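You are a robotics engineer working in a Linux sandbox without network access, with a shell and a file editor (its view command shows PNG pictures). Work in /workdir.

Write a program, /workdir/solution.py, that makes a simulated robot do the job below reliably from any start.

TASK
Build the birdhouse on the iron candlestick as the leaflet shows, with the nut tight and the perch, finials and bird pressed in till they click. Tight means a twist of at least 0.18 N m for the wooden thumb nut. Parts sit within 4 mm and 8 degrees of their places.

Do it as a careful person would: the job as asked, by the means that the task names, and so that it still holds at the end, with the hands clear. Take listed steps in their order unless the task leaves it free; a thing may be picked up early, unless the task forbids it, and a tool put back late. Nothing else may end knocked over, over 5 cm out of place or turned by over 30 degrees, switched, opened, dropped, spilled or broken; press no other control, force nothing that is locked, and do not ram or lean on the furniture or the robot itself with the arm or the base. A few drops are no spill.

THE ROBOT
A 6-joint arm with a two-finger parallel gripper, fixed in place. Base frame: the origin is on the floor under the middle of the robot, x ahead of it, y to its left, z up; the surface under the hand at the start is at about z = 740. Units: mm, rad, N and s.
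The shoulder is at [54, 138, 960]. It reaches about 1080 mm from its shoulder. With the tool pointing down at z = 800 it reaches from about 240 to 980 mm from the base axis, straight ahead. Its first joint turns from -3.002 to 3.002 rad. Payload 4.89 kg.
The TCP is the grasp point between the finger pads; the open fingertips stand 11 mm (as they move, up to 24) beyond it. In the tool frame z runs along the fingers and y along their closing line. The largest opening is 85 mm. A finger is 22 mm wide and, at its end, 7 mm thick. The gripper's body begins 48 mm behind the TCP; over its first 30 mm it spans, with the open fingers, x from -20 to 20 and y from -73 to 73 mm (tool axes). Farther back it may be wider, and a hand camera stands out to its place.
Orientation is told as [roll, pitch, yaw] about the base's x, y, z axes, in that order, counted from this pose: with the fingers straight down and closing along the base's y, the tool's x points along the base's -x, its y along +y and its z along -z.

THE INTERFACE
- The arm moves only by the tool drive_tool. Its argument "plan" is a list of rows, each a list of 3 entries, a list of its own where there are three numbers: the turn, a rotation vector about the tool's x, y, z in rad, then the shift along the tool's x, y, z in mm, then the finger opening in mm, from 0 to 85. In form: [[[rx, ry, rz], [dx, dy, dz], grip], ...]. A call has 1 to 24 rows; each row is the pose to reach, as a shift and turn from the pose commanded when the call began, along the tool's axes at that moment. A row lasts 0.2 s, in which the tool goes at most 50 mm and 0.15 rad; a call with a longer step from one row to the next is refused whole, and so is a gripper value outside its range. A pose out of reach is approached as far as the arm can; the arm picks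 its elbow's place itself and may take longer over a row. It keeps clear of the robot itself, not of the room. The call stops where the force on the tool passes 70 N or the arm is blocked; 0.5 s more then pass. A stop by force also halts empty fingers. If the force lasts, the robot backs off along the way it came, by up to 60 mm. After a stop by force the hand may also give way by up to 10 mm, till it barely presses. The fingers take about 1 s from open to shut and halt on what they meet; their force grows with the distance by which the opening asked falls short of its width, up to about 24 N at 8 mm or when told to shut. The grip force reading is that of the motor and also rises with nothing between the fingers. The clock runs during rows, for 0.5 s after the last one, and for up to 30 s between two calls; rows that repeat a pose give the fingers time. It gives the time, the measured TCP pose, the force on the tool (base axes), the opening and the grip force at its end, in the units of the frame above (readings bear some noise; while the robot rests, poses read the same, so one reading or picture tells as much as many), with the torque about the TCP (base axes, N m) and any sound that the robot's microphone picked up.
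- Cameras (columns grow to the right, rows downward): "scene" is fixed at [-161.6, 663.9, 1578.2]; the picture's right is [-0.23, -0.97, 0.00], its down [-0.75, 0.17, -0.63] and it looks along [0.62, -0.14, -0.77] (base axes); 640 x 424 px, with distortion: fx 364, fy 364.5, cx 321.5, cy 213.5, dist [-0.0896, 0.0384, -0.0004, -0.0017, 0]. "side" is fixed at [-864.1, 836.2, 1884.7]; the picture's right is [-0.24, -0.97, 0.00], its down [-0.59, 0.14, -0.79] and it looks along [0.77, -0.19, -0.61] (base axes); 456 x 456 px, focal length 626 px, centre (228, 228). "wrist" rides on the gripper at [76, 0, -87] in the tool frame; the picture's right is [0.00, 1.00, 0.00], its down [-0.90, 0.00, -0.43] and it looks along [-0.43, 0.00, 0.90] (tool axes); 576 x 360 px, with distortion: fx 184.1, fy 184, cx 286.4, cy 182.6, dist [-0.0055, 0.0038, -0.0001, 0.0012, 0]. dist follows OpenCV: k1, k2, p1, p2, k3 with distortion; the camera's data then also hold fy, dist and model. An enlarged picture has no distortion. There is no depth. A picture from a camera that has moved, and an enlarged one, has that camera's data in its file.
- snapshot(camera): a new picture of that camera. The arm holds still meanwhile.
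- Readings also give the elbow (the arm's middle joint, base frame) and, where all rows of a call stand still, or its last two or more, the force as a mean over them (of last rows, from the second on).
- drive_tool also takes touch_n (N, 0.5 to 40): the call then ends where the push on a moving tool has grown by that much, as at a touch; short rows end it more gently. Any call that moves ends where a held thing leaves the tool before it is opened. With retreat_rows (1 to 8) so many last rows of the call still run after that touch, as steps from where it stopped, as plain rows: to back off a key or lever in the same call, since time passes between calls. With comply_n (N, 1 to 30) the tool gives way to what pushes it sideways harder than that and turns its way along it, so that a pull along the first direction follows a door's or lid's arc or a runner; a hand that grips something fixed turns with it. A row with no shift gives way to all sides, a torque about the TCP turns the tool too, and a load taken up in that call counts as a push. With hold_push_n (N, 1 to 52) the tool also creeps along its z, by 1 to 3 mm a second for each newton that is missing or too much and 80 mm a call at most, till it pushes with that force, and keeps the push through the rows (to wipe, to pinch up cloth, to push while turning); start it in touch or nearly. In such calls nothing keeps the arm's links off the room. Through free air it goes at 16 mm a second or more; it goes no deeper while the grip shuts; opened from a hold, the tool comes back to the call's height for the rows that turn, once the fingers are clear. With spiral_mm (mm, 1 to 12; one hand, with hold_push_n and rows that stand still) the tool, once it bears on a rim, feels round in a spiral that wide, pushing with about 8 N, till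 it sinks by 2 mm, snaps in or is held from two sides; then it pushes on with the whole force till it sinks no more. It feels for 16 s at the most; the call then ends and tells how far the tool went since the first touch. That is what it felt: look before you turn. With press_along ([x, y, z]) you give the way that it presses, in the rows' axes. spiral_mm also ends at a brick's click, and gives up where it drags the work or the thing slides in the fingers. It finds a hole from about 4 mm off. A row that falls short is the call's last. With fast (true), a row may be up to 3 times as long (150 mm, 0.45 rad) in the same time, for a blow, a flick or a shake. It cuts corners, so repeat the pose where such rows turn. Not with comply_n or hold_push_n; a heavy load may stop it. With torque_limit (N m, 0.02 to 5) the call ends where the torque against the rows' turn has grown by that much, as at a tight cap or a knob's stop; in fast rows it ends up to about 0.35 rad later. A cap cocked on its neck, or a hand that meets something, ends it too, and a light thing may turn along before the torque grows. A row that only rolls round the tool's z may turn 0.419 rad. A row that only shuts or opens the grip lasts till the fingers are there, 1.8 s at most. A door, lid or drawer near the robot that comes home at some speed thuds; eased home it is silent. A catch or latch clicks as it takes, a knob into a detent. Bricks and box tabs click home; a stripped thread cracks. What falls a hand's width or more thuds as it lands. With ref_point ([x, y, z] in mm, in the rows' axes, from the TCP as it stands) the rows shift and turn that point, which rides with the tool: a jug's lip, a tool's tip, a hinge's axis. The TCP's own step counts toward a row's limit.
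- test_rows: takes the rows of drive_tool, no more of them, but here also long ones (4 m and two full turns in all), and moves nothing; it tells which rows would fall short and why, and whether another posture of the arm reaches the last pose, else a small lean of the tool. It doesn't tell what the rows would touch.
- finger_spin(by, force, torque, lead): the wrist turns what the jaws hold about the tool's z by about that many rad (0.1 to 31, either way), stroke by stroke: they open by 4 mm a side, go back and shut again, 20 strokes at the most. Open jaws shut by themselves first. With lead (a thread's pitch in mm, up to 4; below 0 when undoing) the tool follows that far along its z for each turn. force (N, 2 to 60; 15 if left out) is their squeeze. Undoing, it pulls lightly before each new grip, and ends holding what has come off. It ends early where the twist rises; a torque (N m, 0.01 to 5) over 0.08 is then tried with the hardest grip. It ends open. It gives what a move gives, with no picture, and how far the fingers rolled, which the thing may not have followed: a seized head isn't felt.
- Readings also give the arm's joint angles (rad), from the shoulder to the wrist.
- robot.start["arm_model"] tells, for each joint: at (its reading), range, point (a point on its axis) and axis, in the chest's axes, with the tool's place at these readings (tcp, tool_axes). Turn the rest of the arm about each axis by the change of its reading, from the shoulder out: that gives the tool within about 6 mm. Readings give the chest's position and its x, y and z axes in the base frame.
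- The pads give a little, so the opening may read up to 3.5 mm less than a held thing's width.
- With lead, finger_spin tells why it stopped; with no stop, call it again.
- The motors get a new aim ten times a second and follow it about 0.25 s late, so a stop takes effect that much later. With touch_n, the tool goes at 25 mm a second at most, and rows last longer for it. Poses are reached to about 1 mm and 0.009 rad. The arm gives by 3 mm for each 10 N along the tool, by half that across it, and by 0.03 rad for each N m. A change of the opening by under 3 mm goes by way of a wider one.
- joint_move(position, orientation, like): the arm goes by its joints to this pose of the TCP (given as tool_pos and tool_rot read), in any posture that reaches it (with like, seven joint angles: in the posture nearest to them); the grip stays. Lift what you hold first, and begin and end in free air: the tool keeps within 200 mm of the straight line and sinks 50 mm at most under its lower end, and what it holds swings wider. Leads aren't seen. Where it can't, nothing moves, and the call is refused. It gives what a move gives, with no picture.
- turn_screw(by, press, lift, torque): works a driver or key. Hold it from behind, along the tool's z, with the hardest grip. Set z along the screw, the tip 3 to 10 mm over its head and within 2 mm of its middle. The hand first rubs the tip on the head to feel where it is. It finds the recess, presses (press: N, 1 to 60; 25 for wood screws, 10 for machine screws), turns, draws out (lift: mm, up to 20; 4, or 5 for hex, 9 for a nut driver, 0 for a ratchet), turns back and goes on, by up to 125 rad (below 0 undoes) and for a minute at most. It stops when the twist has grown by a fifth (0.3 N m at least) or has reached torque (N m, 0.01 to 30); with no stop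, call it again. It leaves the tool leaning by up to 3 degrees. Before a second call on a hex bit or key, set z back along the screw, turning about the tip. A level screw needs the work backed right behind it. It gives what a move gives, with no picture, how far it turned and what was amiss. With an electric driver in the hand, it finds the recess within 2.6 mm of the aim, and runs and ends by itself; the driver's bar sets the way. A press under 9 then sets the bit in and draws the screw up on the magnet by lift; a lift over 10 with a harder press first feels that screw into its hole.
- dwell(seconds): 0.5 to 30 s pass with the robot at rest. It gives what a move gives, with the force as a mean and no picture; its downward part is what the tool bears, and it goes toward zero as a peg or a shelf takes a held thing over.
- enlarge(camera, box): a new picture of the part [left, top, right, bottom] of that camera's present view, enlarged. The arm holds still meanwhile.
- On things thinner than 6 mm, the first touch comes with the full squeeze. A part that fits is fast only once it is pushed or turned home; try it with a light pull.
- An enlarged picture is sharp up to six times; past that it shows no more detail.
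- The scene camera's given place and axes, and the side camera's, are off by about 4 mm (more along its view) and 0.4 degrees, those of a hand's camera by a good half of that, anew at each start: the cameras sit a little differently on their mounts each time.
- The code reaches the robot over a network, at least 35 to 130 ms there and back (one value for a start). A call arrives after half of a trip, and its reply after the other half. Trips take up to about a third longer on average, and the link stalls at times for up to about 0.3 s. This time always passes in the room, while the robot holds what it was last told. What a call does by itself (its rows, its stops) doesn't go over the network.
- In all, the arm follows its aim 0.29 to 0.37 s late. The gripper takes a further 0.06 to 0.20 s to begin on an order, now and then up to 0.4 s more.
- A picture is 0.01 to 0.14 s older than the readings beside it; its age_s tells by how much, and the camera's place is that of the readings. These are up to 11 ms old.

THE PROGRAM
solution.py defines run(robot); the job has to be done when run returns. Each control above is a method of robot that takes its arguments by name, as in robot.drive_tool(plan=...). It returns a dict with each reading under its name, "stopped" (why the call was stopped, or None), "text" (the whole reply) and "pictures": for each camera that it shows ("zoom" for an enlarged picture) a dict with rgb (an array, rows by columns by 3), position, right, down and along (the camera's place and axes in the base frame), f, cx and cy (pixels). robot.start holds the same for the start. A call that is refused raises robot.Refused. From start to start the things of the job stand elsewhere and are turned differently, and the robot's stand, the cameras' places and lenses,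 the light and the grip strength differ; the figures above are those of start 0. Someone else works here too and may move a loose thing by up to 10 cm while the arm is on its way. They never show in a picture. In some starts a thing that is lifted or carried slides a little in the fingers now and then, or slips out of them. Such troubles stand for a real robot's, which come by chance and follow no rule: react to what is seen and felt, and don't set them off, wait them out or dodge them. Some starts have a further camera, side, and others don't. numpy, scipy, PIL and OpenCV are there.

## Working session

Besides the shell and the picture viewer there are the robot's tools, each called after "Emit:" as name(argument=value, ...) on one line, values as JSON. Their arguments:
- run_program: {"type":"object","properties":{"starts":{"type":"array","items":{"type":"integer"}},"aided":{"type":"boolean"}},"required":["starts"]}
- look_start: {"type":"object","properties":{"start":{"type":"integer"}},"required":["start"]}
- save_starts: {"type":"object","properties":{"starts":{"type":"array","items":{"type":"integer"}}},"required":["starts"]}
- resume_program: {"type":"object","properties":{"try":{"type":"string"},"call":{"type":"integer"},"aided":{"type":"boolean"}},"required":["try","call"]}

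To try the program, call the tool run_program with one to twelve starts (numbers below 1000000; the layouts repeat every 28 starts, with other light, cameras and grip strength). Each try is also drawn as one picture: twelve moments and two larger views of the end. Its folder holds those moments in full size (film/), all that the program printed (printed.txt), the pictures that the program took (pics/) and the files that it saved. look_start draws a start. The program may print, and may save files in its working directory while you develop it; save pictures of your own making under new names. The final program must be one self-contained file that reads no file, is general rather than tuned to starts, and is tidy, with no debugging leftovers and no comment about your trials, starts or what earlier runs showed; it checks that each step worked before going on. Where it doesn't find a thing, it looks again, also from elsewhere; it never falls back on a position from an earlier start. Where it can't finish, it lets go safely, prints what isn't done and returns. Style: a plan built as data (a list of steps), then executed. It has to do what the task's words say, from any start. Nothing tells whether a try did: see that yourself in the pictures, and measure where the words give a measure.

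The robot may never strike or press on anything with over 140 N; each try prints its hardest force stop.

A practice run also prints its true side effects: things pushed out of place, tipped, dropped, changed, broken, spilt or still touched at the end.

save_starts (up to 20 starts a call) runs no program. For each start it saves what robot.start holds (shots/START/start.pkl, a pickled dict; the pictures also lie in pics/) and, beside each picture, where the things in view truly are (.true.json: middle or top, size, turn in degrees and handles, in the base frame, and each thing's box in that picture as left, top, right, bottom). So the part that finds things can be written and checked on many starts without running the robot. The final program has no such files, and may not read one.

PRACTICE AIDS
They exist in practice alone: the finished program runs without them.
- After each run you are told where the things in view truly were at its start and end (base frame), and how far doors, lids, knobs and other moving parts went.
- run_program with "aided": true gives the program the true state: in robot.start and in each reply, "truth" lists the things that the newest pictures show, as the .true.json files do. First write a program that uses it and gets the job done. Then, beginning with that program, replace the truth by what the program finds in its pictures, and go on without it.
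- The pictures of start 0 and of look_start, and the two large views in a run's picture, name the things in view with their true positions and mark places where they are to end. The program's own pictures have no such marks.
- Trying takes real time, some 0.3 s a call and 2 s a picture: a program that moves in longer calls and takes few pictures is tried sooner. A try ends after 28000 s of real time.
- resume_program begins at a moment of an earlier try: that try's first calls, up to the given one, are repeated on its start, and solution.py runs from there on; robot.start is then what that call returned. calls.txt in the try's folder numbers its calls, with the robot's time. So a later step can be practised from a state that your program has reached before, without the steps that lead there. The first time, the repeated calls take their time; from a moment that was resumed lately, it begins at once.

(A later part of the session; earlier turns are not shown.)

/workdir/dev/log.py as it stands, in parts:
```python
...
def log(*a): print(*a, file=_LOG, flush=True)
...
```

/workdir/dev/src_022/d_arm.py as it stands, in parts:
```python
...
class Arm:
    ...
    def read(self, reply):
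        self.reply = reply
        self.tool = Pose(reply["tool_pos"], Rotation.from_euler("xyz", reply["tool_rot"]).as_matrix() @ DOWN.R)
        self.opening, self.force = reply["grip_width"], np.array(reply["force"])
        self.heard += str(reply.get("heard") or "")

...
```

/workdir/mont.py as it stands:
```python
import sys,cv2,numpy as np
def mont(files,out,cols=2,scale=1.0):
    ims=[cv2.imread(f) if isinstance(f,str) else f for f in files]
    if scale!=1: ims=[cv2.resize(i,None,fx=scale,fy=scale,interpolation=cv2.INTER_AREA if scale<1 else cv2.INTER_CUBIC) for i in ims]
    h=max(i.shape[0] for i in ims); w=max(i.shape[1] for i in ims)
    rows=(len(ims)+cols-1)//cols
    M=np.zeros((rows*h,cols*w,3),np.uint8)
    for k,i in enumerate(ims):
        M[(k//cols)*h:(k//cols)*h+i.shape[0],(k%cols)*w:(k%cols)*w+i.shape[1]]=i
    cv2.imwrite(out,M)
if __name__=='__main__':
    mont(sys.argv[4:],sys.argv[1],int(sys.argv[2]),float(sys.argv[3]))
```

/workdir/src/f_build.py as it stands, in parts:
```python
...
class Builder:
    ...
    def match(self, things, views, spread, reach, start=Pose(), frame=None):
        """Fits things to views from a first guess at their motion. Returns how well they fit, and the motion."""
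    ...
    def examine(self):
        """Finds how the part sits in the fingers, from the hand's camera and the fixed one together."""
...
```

View /workdir/pics/m.png

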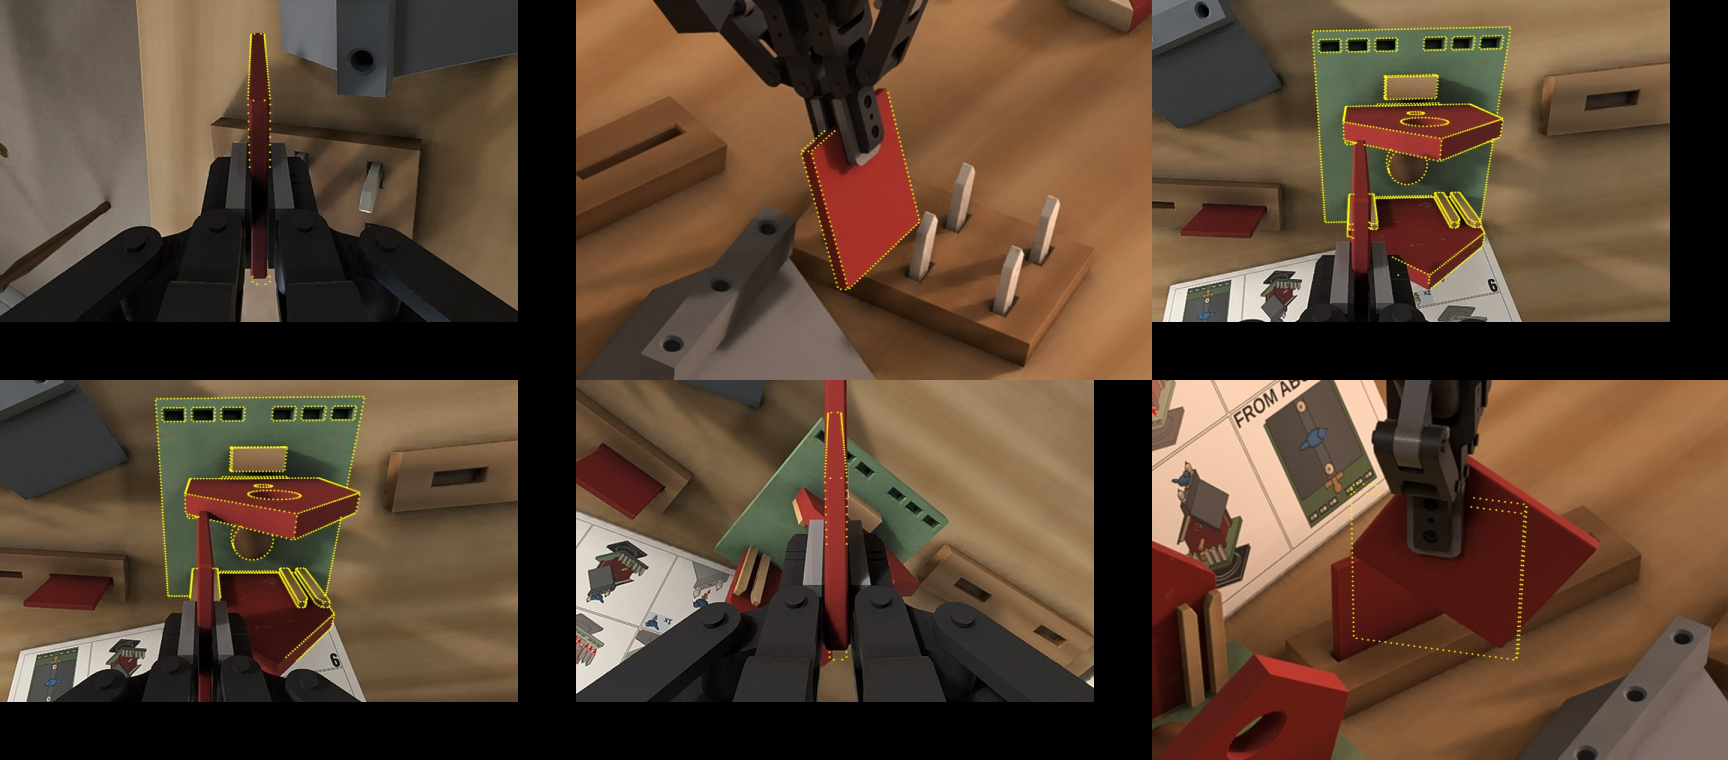

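```bash
cd /workdir && R=runs/023_start7; grep -E "^STEP|^PICK|!!|RECOV|check |  left|DRAW" $R/log.txt | cut -c1-110 | head -60; awk '/^STEP 4 /,/^STEP 6/' $R/log.txt | grep -E "#(2[89][0-9]|30[0-3]) " | cut -c1-120
```

```text
STEP 0 call 27
PICK floor -> candlestick cost 0.2 off 0 lean -0 w40 play 0 real 193
  left 0.5 -0.1 0.5 / -0.1 -0.1 -0.0
  v6 check floor ok 0.69 | 0.3 -0.3 0.2 / -0.1 0.0 0.1
  check True 0.5 0.1
STEP 1 call 60
PICK nut -> floor cost 2.1 off 0 lean -0 w34 play 0 real 270
  v13 check nut ok 0.78 | -0.0 -0.1 -0.7 / -0.0 -0.0 -0.0
  check True 0.7 0.0
STEP 2 call 94
DRAW gable rack
PICK back gable -> floor cost 6.5 off 25 lean 14 w13 play 0 real 662
  left -0.1 -2.6 0.4 / -0.0 0.2 -0.2
  v25 check back gable ok 0.74 | -0.0 0.6 -0.3 / -0.0 0.2 0.3
  check True 0.7 0.3
STEP 3 call 158
PICK front gable -> floor cost 3.0 off 30 lean 0 w12 play 3 real 753
  left 0.2 1.4 -0.7 / 0.1 -0.1 0.1
  v32 check front gable ok 0.90 | -0.2 0.0 -0.6 / 0.4 -0.1 -0.0
  check True 0.8 0.4
STEP 4 call 194
PICK wall 2 -> floor cost 0.9 off 0 lean 0 w6 play 0 real 819
  left -1.5 0.2 -0.1 / -0.5 0.1 0.5
  v42 check wall 2 ok 0.75 | 0.4 1.1 0.2 / -0.1 -0.1 2.2
  check True 1.3 2.2
STEP 5 call 253
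PICK wall 1 -> floor cost 0.9 off 0 lean 0 w6 play 0 real 970
  !! set Trouble the wall 1 does not go in
  left -0.0 0.4 -0.8 / -0.1 0.2 -0.2
  v55 check wall 1 ok 0.84 | -0.3 0.6 0.1 / -0.1 -0.3 0.6
  check True 0.9 0.6
STEP 6 call 324
PICK perch -> front gable cost 1.5 off 30 lean -0 w16 play 0 real 1233
  left -0.2 0.1 2.6 / -0.0 -0.0 0.0
  left -0.1 0.5 -0.1 / -0.6 0.3 -0.2
  v64 check perch ok 0.95 | -0.0 -0.4 0.4 / -0.3 -0.1 -0.0
  check True 0.5 0.4
STEP 7 call 365
PICK picket 6 -> floor cost 3.2 off 45 lean 0 w6 play 0 real 1332
  !! set Trouble the picket 6 does not go in
  !! set Trouble the picket 6 does not go in
  left -0.8 0.2 1.7 / 0.0 0.3 0.2
  v84 check picket 6 ok 0.99 | -0.6 0.3 0.2 / -0.2 -0.2 -0.1
  check True 0.8 0.3
PICK picket 6 -> floor cost 3.2 off 45 lean -0 w6 play 0 real 1776
  !! set Trouble the picket 6 does not go in
  !! set Trouble the picket 6 does not go in
  left -1.5 0.2 2.0 / -0.2 0.2 0.0
  v116 check picket 6 ok 0.98 | -1.2 1.1 0.2 / -0.2 -0.7 0.1
  check True 1.9 0.8
PICK picket 6 -> floor cost 3.2 off 44 lean -0 w6 play 0 real 2433
  !! line_up Trouble the picket 6 could not be lined up
  !! locate Trouble the candlestick is not to be found
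  left 0.2 0.1 1.0 / -0.0 0.4 0.0
  v168 check picket 6 ok 0.98 | 0.1 -0.1 0.1 / -0.2 0.1 -0.2
  check True 0.2 0.3
PICK picket 6 -> floor cost 3.4 off 45 lean -0 w6 play 0 real 3226
  !! locate Trouble the candlestick is not to be found
  !! locate Trouble the candlestick is not to be found
  !! travel Trouble the picket 6 slipped out
    #282 t578.6 drive 2  p[418.2, 587.7, 975.9] F[0.0, 0.1, -0.4] w6.2   
    #283 t583.0 drive 19 {'touch_n': 6} p[418.2, 587.8, 912.7] F[0.3, 0.7, -0.1] w6.2 stopped in row 19: the force on th
    #284 t584.4 drive 6 {'touch_n': 6} p[418.6, 587.7, 912.7] F[0.9, -0.2, -0.4] w6.2 stopped in row 3: the force on the
    #285 t587.3 drive 11  p[419.3, 587.6, 977.3] F[0.9, -1.0, -0.8] w6.2   
    #286 t588.2 drive 1  p[419.9, 586.4, 976.0] F[-0.1, -0.7, -0.4] w6.2   
    #287 t592.6 drive 19 {'touch_n': 6} p[418.7, 586.7, 913.1] F[-0.6, 0.6, 0.1] w6.2 stopped in row 19: the force on th
    #288 t594.0 drive 6 {'touch_n': 6} p[418.7, 586.7, 913.0] F[0.8, 0.4, 0.9] w6.2 stopped in row 4: the force on the t
    #289 t596.9 drive 11  p[420.0, 586.3, 977.8] F[-0.4, 0.4, -0.2] w6.2   
    #290 t597.9 drive 1  p[418.8, 588.7, 975.9] F[-0.5, 0.2, -0.6] w6.2   
    #291 t602.2 drive 19 {'touch_n': 6} p[417.8, 587.6, 913.1] F[0.5, 0.4, 1.3] w6.2 stopped in row 19: the force on the
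    #292 t603.6 drive 6 {'touch_n': 6} p[417.9, 587.6, 913.2] F[1.6, 0.3, 1.1] w6.2 stopped in row 4: the force on the t
    #293 t606.5 drive 11  p[418.9, 587.7, 976.7] F[0.1, 1.4, 0.1] w6.2   
    #294 t607.5 drive 1  p[417.7, 587.3, 975.8] F[-0.1, 0.3, -0.3] w6.2   
    #295 t611.9 drive 19 {'touch_n': 6} p[417.6, 587.3, 912.7] F[1.4, 0.4, 0.4] w6.2 stopped in row 19: the force on the
    #296 t613.3 drive 6 {'touch_n': 6} p[417.7, 587.4, 912.7] F[1.1, 0.1, 0.0] w6.2 stopped in row 4: the force on the t
    #297 t616.2 drive 11  p[418.3, 587.0, 976.3] F[0.5, 0.3, 0.0] w6.2   
    #298 t617.2 drive 1  p[420.4, 586.6, 976.3] F[0.1, -0.4, 1.0] w6.2   
    #299 t621.4 drive 19 {'touch_n': 6} p[419.7, 587.4, 913.1] F[-0.9, 0.7, 0.0] w6.2 stopped in row 18: the force on th
    #300 t622.9 drive 6 {'touch_n': 6} p[419.6, 588.0, 912.8] F[0.4, -0.3, 0.1] w6.2 stopped in row 4: the force on the 
    #301 t625.8 drive 11  p[421.0, 587.6, 976.9] F[1.0, -0.1, -0.1] w6.2   
    #302 t626.9 drive 2  p[422.2, 588.5, 987.0] F[0.8, 0.6, 0.4] w6.2   
    #303 t628.1 drive 2  p[422.1, 588.7, 1027.2] F[0.3, -0.7, -0.9] w6.2   
```

```bash
cd /workdir && R=runs/023_start3; awk '/^STEP 0 /,/^RECOVER/' $R/log.txt | grep -v "^    #.*drive [0-9]*  p.*F\[-\?[01]\.[0-9], -\?[01]\.[0-9], -\?[0-2]\.[0-9]\] w39" | cut -c1-130 | head -60; R=runs/023_start0; awk '/^STEP 4 /,/^RECOVER/' $R/log.txt | cut -c1-130 | tail -14
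```

```text
STEP 0 call 27
PICK floor -> candlestick cost 0.0 off 0 lean 0 w40 play 0 real 193
    #28 t65.3 drive 18  p[208.0, 614.0, 909.8] F[-0.6, 0.8, 0.5] w56.2   
    #29 t66.6 drive 3  p[209.4, 614.6, 842.9] F[0.0, -0.9, -0.7] w56.2   
  v1 locate floor ok 0.71 0.71 | -0.3 0.2 0.2 / 0.0 -0.0 0.1
    #32 t69.4 drive 4  p[208.0, 614.7, 795.4] F[-0.5, 0.0, -1.4] w56.2   
    #33 t70.9 drive 4 {'touch_n': 6} p[207.3, 614.1, 777.2] F[0.0, 0.3, 0.2] w56.2   
  v2 pick floor ok 0.71 | -0.2 -0.0 0.4 / 0.2 -0.1 -0.1
  v4 examine floor ok 0.65 0.65 0.40 0.39 0.25 | -0.3 -0.0 0.2 / 0.1 -0.0 0.3
  snug 0.82 of 0.00
  v5 locate candlestick ok 0.79 0.79 | -0.1 -0.6 -0.0 / 0.0 -0.0 0.1
  snug 0.75 of 0.82
  lined up for candlestick
    #52 t94.1 drive 15 {'touch_n': 6} p[425.1, 577.8, 860.2] F[-0.6, 0.1, 0.2] w39.9 stopped in row 11: the force on the tool chan
    #53 t95.6 drive 7 {'touch_n': 6} p[424.8, 577.1, 858.4] F[-0.2, -0.5, -1.3] w39.9 stopped in row 5: the force on the tool chan
    #54 t96.9 drive 7 {'touch_n': 6} p[424.8, 577.3, 857.6] F[-1.7, -1.0, -0.9] w39.9 stopped in row 3: the force on the tool chan
    #55 t98.1 drive 6 {'touch_n': 6} p[424.6, 577.3, 857.5] F[-0.3, -0.7, 1.5] w39.9 stopped in row 3: the force on the tool chang
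    #58 t103.3 drive 15 {'touch_n': 6} p[426.6, 578.6, 860.2] F[0.6, 0.5, -1.7] w39.9 stopped in row 12: the force on the tool cha
    #59 t104.8 drive 7 {'touch_n': 6} p[427.2, 578.7, 857.2] F[0.3, 0.7, -1.9] w39.9 stopped in row 5: the force on the tool chang
    #60 t105.9 drive 6 {'touch_n': 6} p[427.4, 578.9, 857.3] F[-0.4, -1.2, 1.5] w39.9 stopped in row 2: the force on the tool chan
    #63 t112.0 drive 15 {'touch_n': 6} p[423.8, 576.6, 849.0] F[-0.4, -0.8, 4.3] w39.9   
  !! set Trouble the floor does not go in
  v7 examine floor FAIL 0.40 0.40 0.28 0.28 0.26 | 0.0 0.0 0.0 / 0.0 0.0 0.0
  v9 examine floor FAIL 0.42 0.38 0.32 0.26 0.26 | 0.0 0.0 0.0 / 0.0 0.0 0.0
  v11 examine floor ok 0.40 0.40 0.34 0.27 0.26 | 0.1 0.8 -1.5 / 0.6 -0.1 -0.2
  snug 0.38 of 0.82
  v12 locate candlestick ok 0.80 0.80 | 0.0 -0.2 -0.0 / 0.0 -0.0 0.0
  snug 0.46 of 0.38
  lined up for candlestick
    #90 t140.2 drive 16 {'touch_n': 6} p[426.0, 576.9, 858.2] F[-0.4, -0.6, 0.7] w39.9 stopped in row 13: the force on the tool ch
    #91 t141.6 drive 5 {'touch_n': 6} p[425.9, 576.8, 857.0] F[0.2, 0.1, -0.9] w39.9 stopped in row 4: the force on the tool chang
    #92 t142.8 drive 5 {'touch_n': 6} p[425.5, 576.9, 856.8] F[-0.1, 0.4, 1.2] w39.9 stopped in row 4: the force on the tool chang
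    #93 t144.0 drive 5 {'touch_n': 6} p[425.4, 576.9, 856.7] F[-1.0, -0.4, 0.1] w39.9 stopped in row 3: the force on the tool chan
    #96 t149.6 drive 15 {'touch_n': 6} p[425.8, 578.1, 858.2] F[-0.9, -1.2, -1.2] w39.9 stopped in row 13: the force on the tool c
    #97 t150.9 drive 5 {'touch_n': 6} p[425.9, 577.7, 857.2] F[-2.6, -0.7, 0.3] w39.9 stopped in row 4: the force on the tool chan
    #98 t152.3 drive 5 {'touch_n': 6} p[425.6, 577.5, 856.4] F[-0.6, -1.1, -0.8] w39.9 stopped in row 4: the force on the tool cha
    #99 t153.4 drive 4 {'touch_n': 6} p[425.6, 577.5, 856.4] F[-1.3, -0.2, -0.3] w39.9 stopped in row 3: the force on the tool cha
    #102 t159.5 drive 15 {'touch_n': 6} p[424.4, 576.3, 849.5] F[0.4, 0.5, -0.1] w39.9   
  !! set Trouble the floor does not go in
  v14 examine floor FAIL 0.39 0.39 0.35 0.33 0.24 | 0.0 0.0 0.0 / 0.0 0.0 0.0
  v16 examine floor FAIL 0.38 0.38 0.37 0.32 0.26 | 0.0 0.0 0.0 / 0.0 0.0 0.0
  v18 examine floor ok 0.39 0.39 0.35 0.34 0.27 | 0.7 -0.3 1.4 / 0.8 0.1 -0.5
  snug 0.47 of 0.38
    #121 t181.9 drive 10  p[411.5, 449.6, 815.7] F[-0.3, -0.1, -0.1] w0.0 stopped in row 10: the held thing left the tool; the com
  !! travel Trouble the floor slipped out
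RECOVER floor 411.6 513.2 789.0 / -0.1 -0.4 0.1
STEP 4 call 160
PICK wall 1 -> floor cost 0.9 off 0 lean -0 w6 play 0 real 751
    #161 t398.2 drive 6  p[605.3, 518.3, 1007.6] F[-0.6, 0.1, -0.4] w21.8   
    #162 t400.0 drive 5  p[605.1, 516.4, 892.0] F[-0.1, 0.4, 0.5] w21.8   
  v28 locate wall rack ok 0.77 0.77 | 0.0 -0.5 -0.0 / -0.0 0.0 -0.2
    #165 t402.8 drive 4  p[605.5, 517.4, 843.9] F[-0.8, -0.7, -0.4] w21.8   
    #166 t404.3 drive 4 {'touch_n': 6} p[605.6, 517.3, 826.3] F[0.2, -0.1, 0.4] w21.8   
  v29 pick wall 1 ok 0.84 | -0.1 0.6 -0.0 / -0.1 -0.0 -0.0
    #169 t407.1 drive 1  p[605.7, 517.3, 826.4] F[-0.1, 0.1, 0.2] w5.9   
    #170 t409.1 drive 6  p[605.7, 517.4, 851.3] F[0.6, -0.5, 0.0] w5.9   
    #171 t410.2 drive 2  p[605.8, 518.0, 892.3] F[-0.4, -0.6, 0.1] w0.1   
  !! travel Trouble the wall 1 slipped out
RECOVER wall 1 605.7 518.3 812.1 / 0.1 -0.0 -40.7
```

```bash
cd /workdir && R=runs/023_start3; python3 mont.py pics/m.png 3 0.7 $R/v00[3-7]* $R/v011*; grep -E "#(3[6-9]|4[0-9]|5[0-9]|6[0-6]) " $R/log.txt | cut -c1-100
```

```text
    #36 t73.3 drive 1  p[207.7, 614.1, 777.5] F[-1.0, 0.8, -0.6] w39.9   
    #37 t74.6 drive 3  p[208.4, 613.7, 788.6] F[-0.6, -0.2, -1.4] w39.9   
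    #38 t75.8 drive 2  p[208.6, 614.5, 828.9] F[-0.6, -0.4, -0.6] w39.9   
    #39 t77.1 drive 3  p[207.7, 614.7, 829.2] F[-0.8, -0.6, -1.3] w39.9   
    #43 t80.9 drive 5  p[207.5, 613.8, 931.9] F[0.0, -0.9, -1.4] w39.9   
    #44 t84.8 drive 16  p[526.8, 576.5, 931.9] F[0.1, -0.2, -1.2] w39.9   
    #47 t88.0 drive 6  p[425.2, 577.9, 931.2] F[-0.2, 0.4, -0.2] w39.9   
    #48 t89.1 drive 2  p[424.7, 578.0, 887.1] F[0.1, 0.1, -1.1] w39.9   
    #51 t91.4 drive 2  p[424.7, 576.9, 874.8] F[-0.5, 0.3, -1.4] w39.9   
    #52 t94.1 drive 15 {'touch_n': 6} p[425.1, 577.8, 860.2] F[-0.6, 0.1, 0.2] w39.9 stopped in row 
    #53 t95.6 drive 7 {'touch_n': 6} p[424.8, 577.1, 858.4] F[-0.2, -0.5, -1.3] w39.9 stopped in row
    #54 t96.9 drive 7 {'touch_n': 6} p[424.8, 577.3, 857.6] F[-1.7, -1.0, -0.9] w39.9 stopped in row
    #55 t98.1 drive 6 {'touch_n': 6} p[424.6, 577.3, 857.5] F[-0.3, -0.7, 1.5] w39.9 stopped in row 
    #56 t99.6 drive 4  p[426.5, 577.3, 876.2] F[-0.4, 0.3, -1.9] w39.9   
    #57 t100.5 drive 1  p[427.5, 579.5, 875.3] F[-0.6, -0.7, -0.8] w39.9   
    #58 t103.3 drive 15 {'touch_n': 6} p[426.6, 578.6, 860.2] F[0.6, 0.5, -1.7] w39.9 stopped in row
    #59 t104.8 drive 7 {'touch_n': 6} p[427.2, 578.7, 857.2] F[0.3, 0.7, -1.9] w39.9 stopped in row 
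    #60 t105.9 drive 6 {'touch_n': 6} p[427.4, 578.9, 857.3] F[-0.4, -1.2, 1.5] w39.9 stopped in row
    #61 t107.4 drive 4  p[427.3, 579.3, 877.2] F[-0.3, -0.2, -1.8] w39.9   
    #62 t108.3 drive 1  p[423.1, 576.1, 876.2] F[-0.5, -0.4, -0.3] w39.9   
    #63 t112.0 drive 15 {'touch_n': 6} p[423.8, 576.6, 849.0] F[-0.4, -0.8, 4.3] w39.9   
    #64 t113.7 drive 5  p[423.6, 577.0, 874.0] F[-0.3, -0.2, -0.2] w39.9   
    #65 t114.5 drive 1  p[424.4, 577.0, 883.7] F[0.3, 0.4, -0.9] w39.9   
    #66 t115.7 drive 2  p[422.9, 577.8, 924.4] F[0.2, -0.7, -0.8] w39.9   
```

View /workdir/pics/m.png

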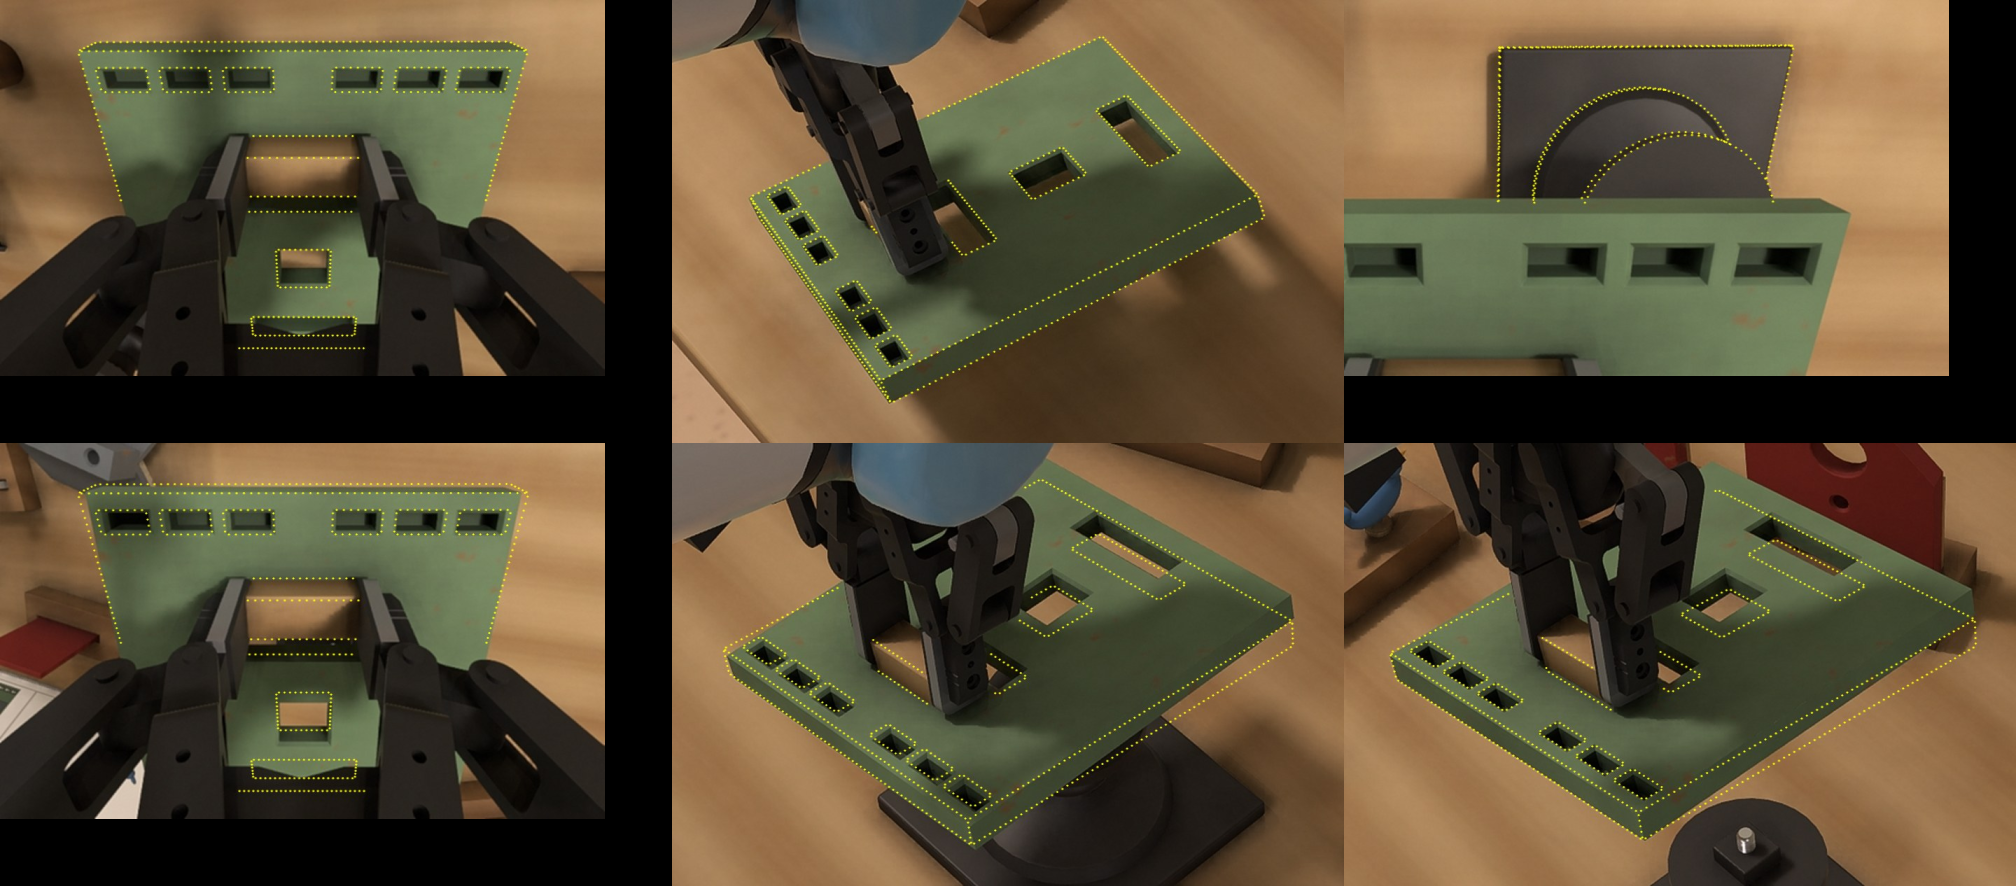

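```bash
cd /workdir && python3 - <<'E'
import glob,re
for f in sorted(glob.glob('runs/*/log.txt')):
    L=open(f).read().split('\n'); pick=None; t0=None; n=0; out=[]; last=None;prev=None
    for l in L:
        if l.startswith('PICK'): pick=l.split('->')[0][5:]; t0=None; n+=1
        m=re.match(r'\s+#(\d+) t([\d.]+) drive (\d+) .*p\[(.*?)\] F.* w([\d.]+)',l)
        if m:
            prev=last; last=(float(m[2]),eval(m[4]))
            if pick and t0 is None and m[3]=='1' and prev and float(m[5])<w-5: t0=last
            w=float(m[5])
        if 'slipped' in l and t0: out.append(f"{pick} dt {prev[0]-t0[0]:.0f}-{last[0]-t0[0]:.0f} dz {prev[1][2]-t0[1][2]:.0f}-{last[1][2]-t0[1][2]:.0f}")
    if n: print(f[5:-8],n,out)
E
grep -h "examine.*ok" runs/023_start*/log.txt | awk '{print}' | python3 -c "
import sys,re
for l in sys.stdin:
    v=[float(x) for x in l.split('|')[1].replace('/','').split()]
    if max(map(abs,v[:3]))>2.5 or max(map(abs,v[3:]))>3: print(l.strip())
" | head -40; grep -c "examine.*ok" runs/023_start*/log.txt
```

```text
018_start1 1 []
018_start2 8 []
018_start3 4 []
019_start1 17 []
019_start2 7 []
019_start3 10 []
019_start5 3 []
019_start6 19 []
019_start7 3 ['back gable  dt 0-2 dz 0-16']
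019_start8 3 []
022_start3 8 ['perch  dt 2-3 dz 23-40']
022_start5 8 []
022_start6 8 []
023_start0 5 ['wall 1  dt 2-3 dz 25-66']
023_start2 17 []
023_start3 1 ['floor  dt 106-109 dz 246-38']
023_start4 8 []
023_start5 19 []
023_start6 22 []
023_start7 14 ['picket 6  dt 233-235 dz 341-220']
023_start8 6 []
v4 examine floor ok 0.48 0.58 0.48 0.36 0.24 | 0.3 6.9 -0.1 / 0.2 -0.1 -0.2
v11 examine floor ok 0.13 0.41 0.32 0.24 0.22 | 0.2 -6.9 10.4 / 9.0 -0.0 0.1
v17 examine nut ok 0.55 0.58 0.56 0.56 0.54 | 0.5 0.9 2.3 / 24.3 -13.9 -0.0
v39 examine back gable ok 0.42 0.70 0.42 0.30 0.29 | -8.5 1.0 -1.7 / 0.6 0.8 0.9
v46 examine back gable ok 0.29 0.38 0.37 0.26 0.25 | 6.4 -4.1 -2.0 / -1.9 0.8 -2.2
v50 examine back gable ok 0.41 0.70 0.38 0.31 0.26 | 6.2 2.9 1.9 / 1.0 -2.0 2.2
v70 examine back gable ok 0.44 0.67 0.44 0.41 0.30 | -7.2 -0.1 -1.6 / 0.1 0.7 0.6
v77 examine back gable ok 0.32 0.47 0.35 0.26 0.26 | 6.9 0.6 0.4 / 0.1 -0.7 -1.2
v81 examine back gable ok 0.44 0.72 0.44 0.32 0.30 | 5.5 -0.6 -1.1 / -0.1 -0.4 1.1
v98 examine back gable ok 0.45 0.69 0.45 0.41 0.33 | -6.9 0.1 -1.5 / 0.2 0.8 0.8
v105 examine back gable ok 0.33 0.46 0.36 0.32 0.27 | 7.0 0.0 0.1 / -0.2 -0.8 -1.1
v109 examine back gable ok 0.46 0.72 0.46 0.29 0.28 | 5.3 -0.7 -1.1 / -0.2 -0.5 1.1
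v129 examine back gable ok 0.44 0.71 0.44 0.40 0.34 | -6.5 0.5 -0.8 / 0.5 0.4 0.9
v136 examine back gable ok 0.35 0.46 0.32 0.30 0.27 | 6.6 0.4 0.9 / -0.1 -0.2 -1.7
v143 examine front gable ok 0.31 0.57 0.46 0.39 0.26 | -6.9 -0.8 -2.4 / -0.2 0.5 0.7
v26 examine front gable ok 0.25 0.84 0.29 0.26 0.26 | -0.5 10.3 0.7 / 5.0 0.4 1.0
v22 examine back gable ok 0.39 0.78 0.77 0.75 0.33 | -0.9 3.3 -0.0 / 1.3 0.4 -0.3
v51 examine wall 1 ok 0.28 0.52 0.31 0.30 0.27 | 0.7 2.2 -6.8 / 1.4 -0.1 -1.1
v20 examine back gable ok 0.77 | -0.1 0.0 -4.1 / 0.0 0.2 -0.1
runs/023_start0/log.txt:4
runs/023_start2/log.txt:33
runs/023_start3/log.txt:3
runs/023_start4/log.txt:25
runs/023_start5/log.txt:22
runs/023_start6/log.txt:33
runs/023_start7/log.txt:30
runs/023_start8/log.txt:7
```

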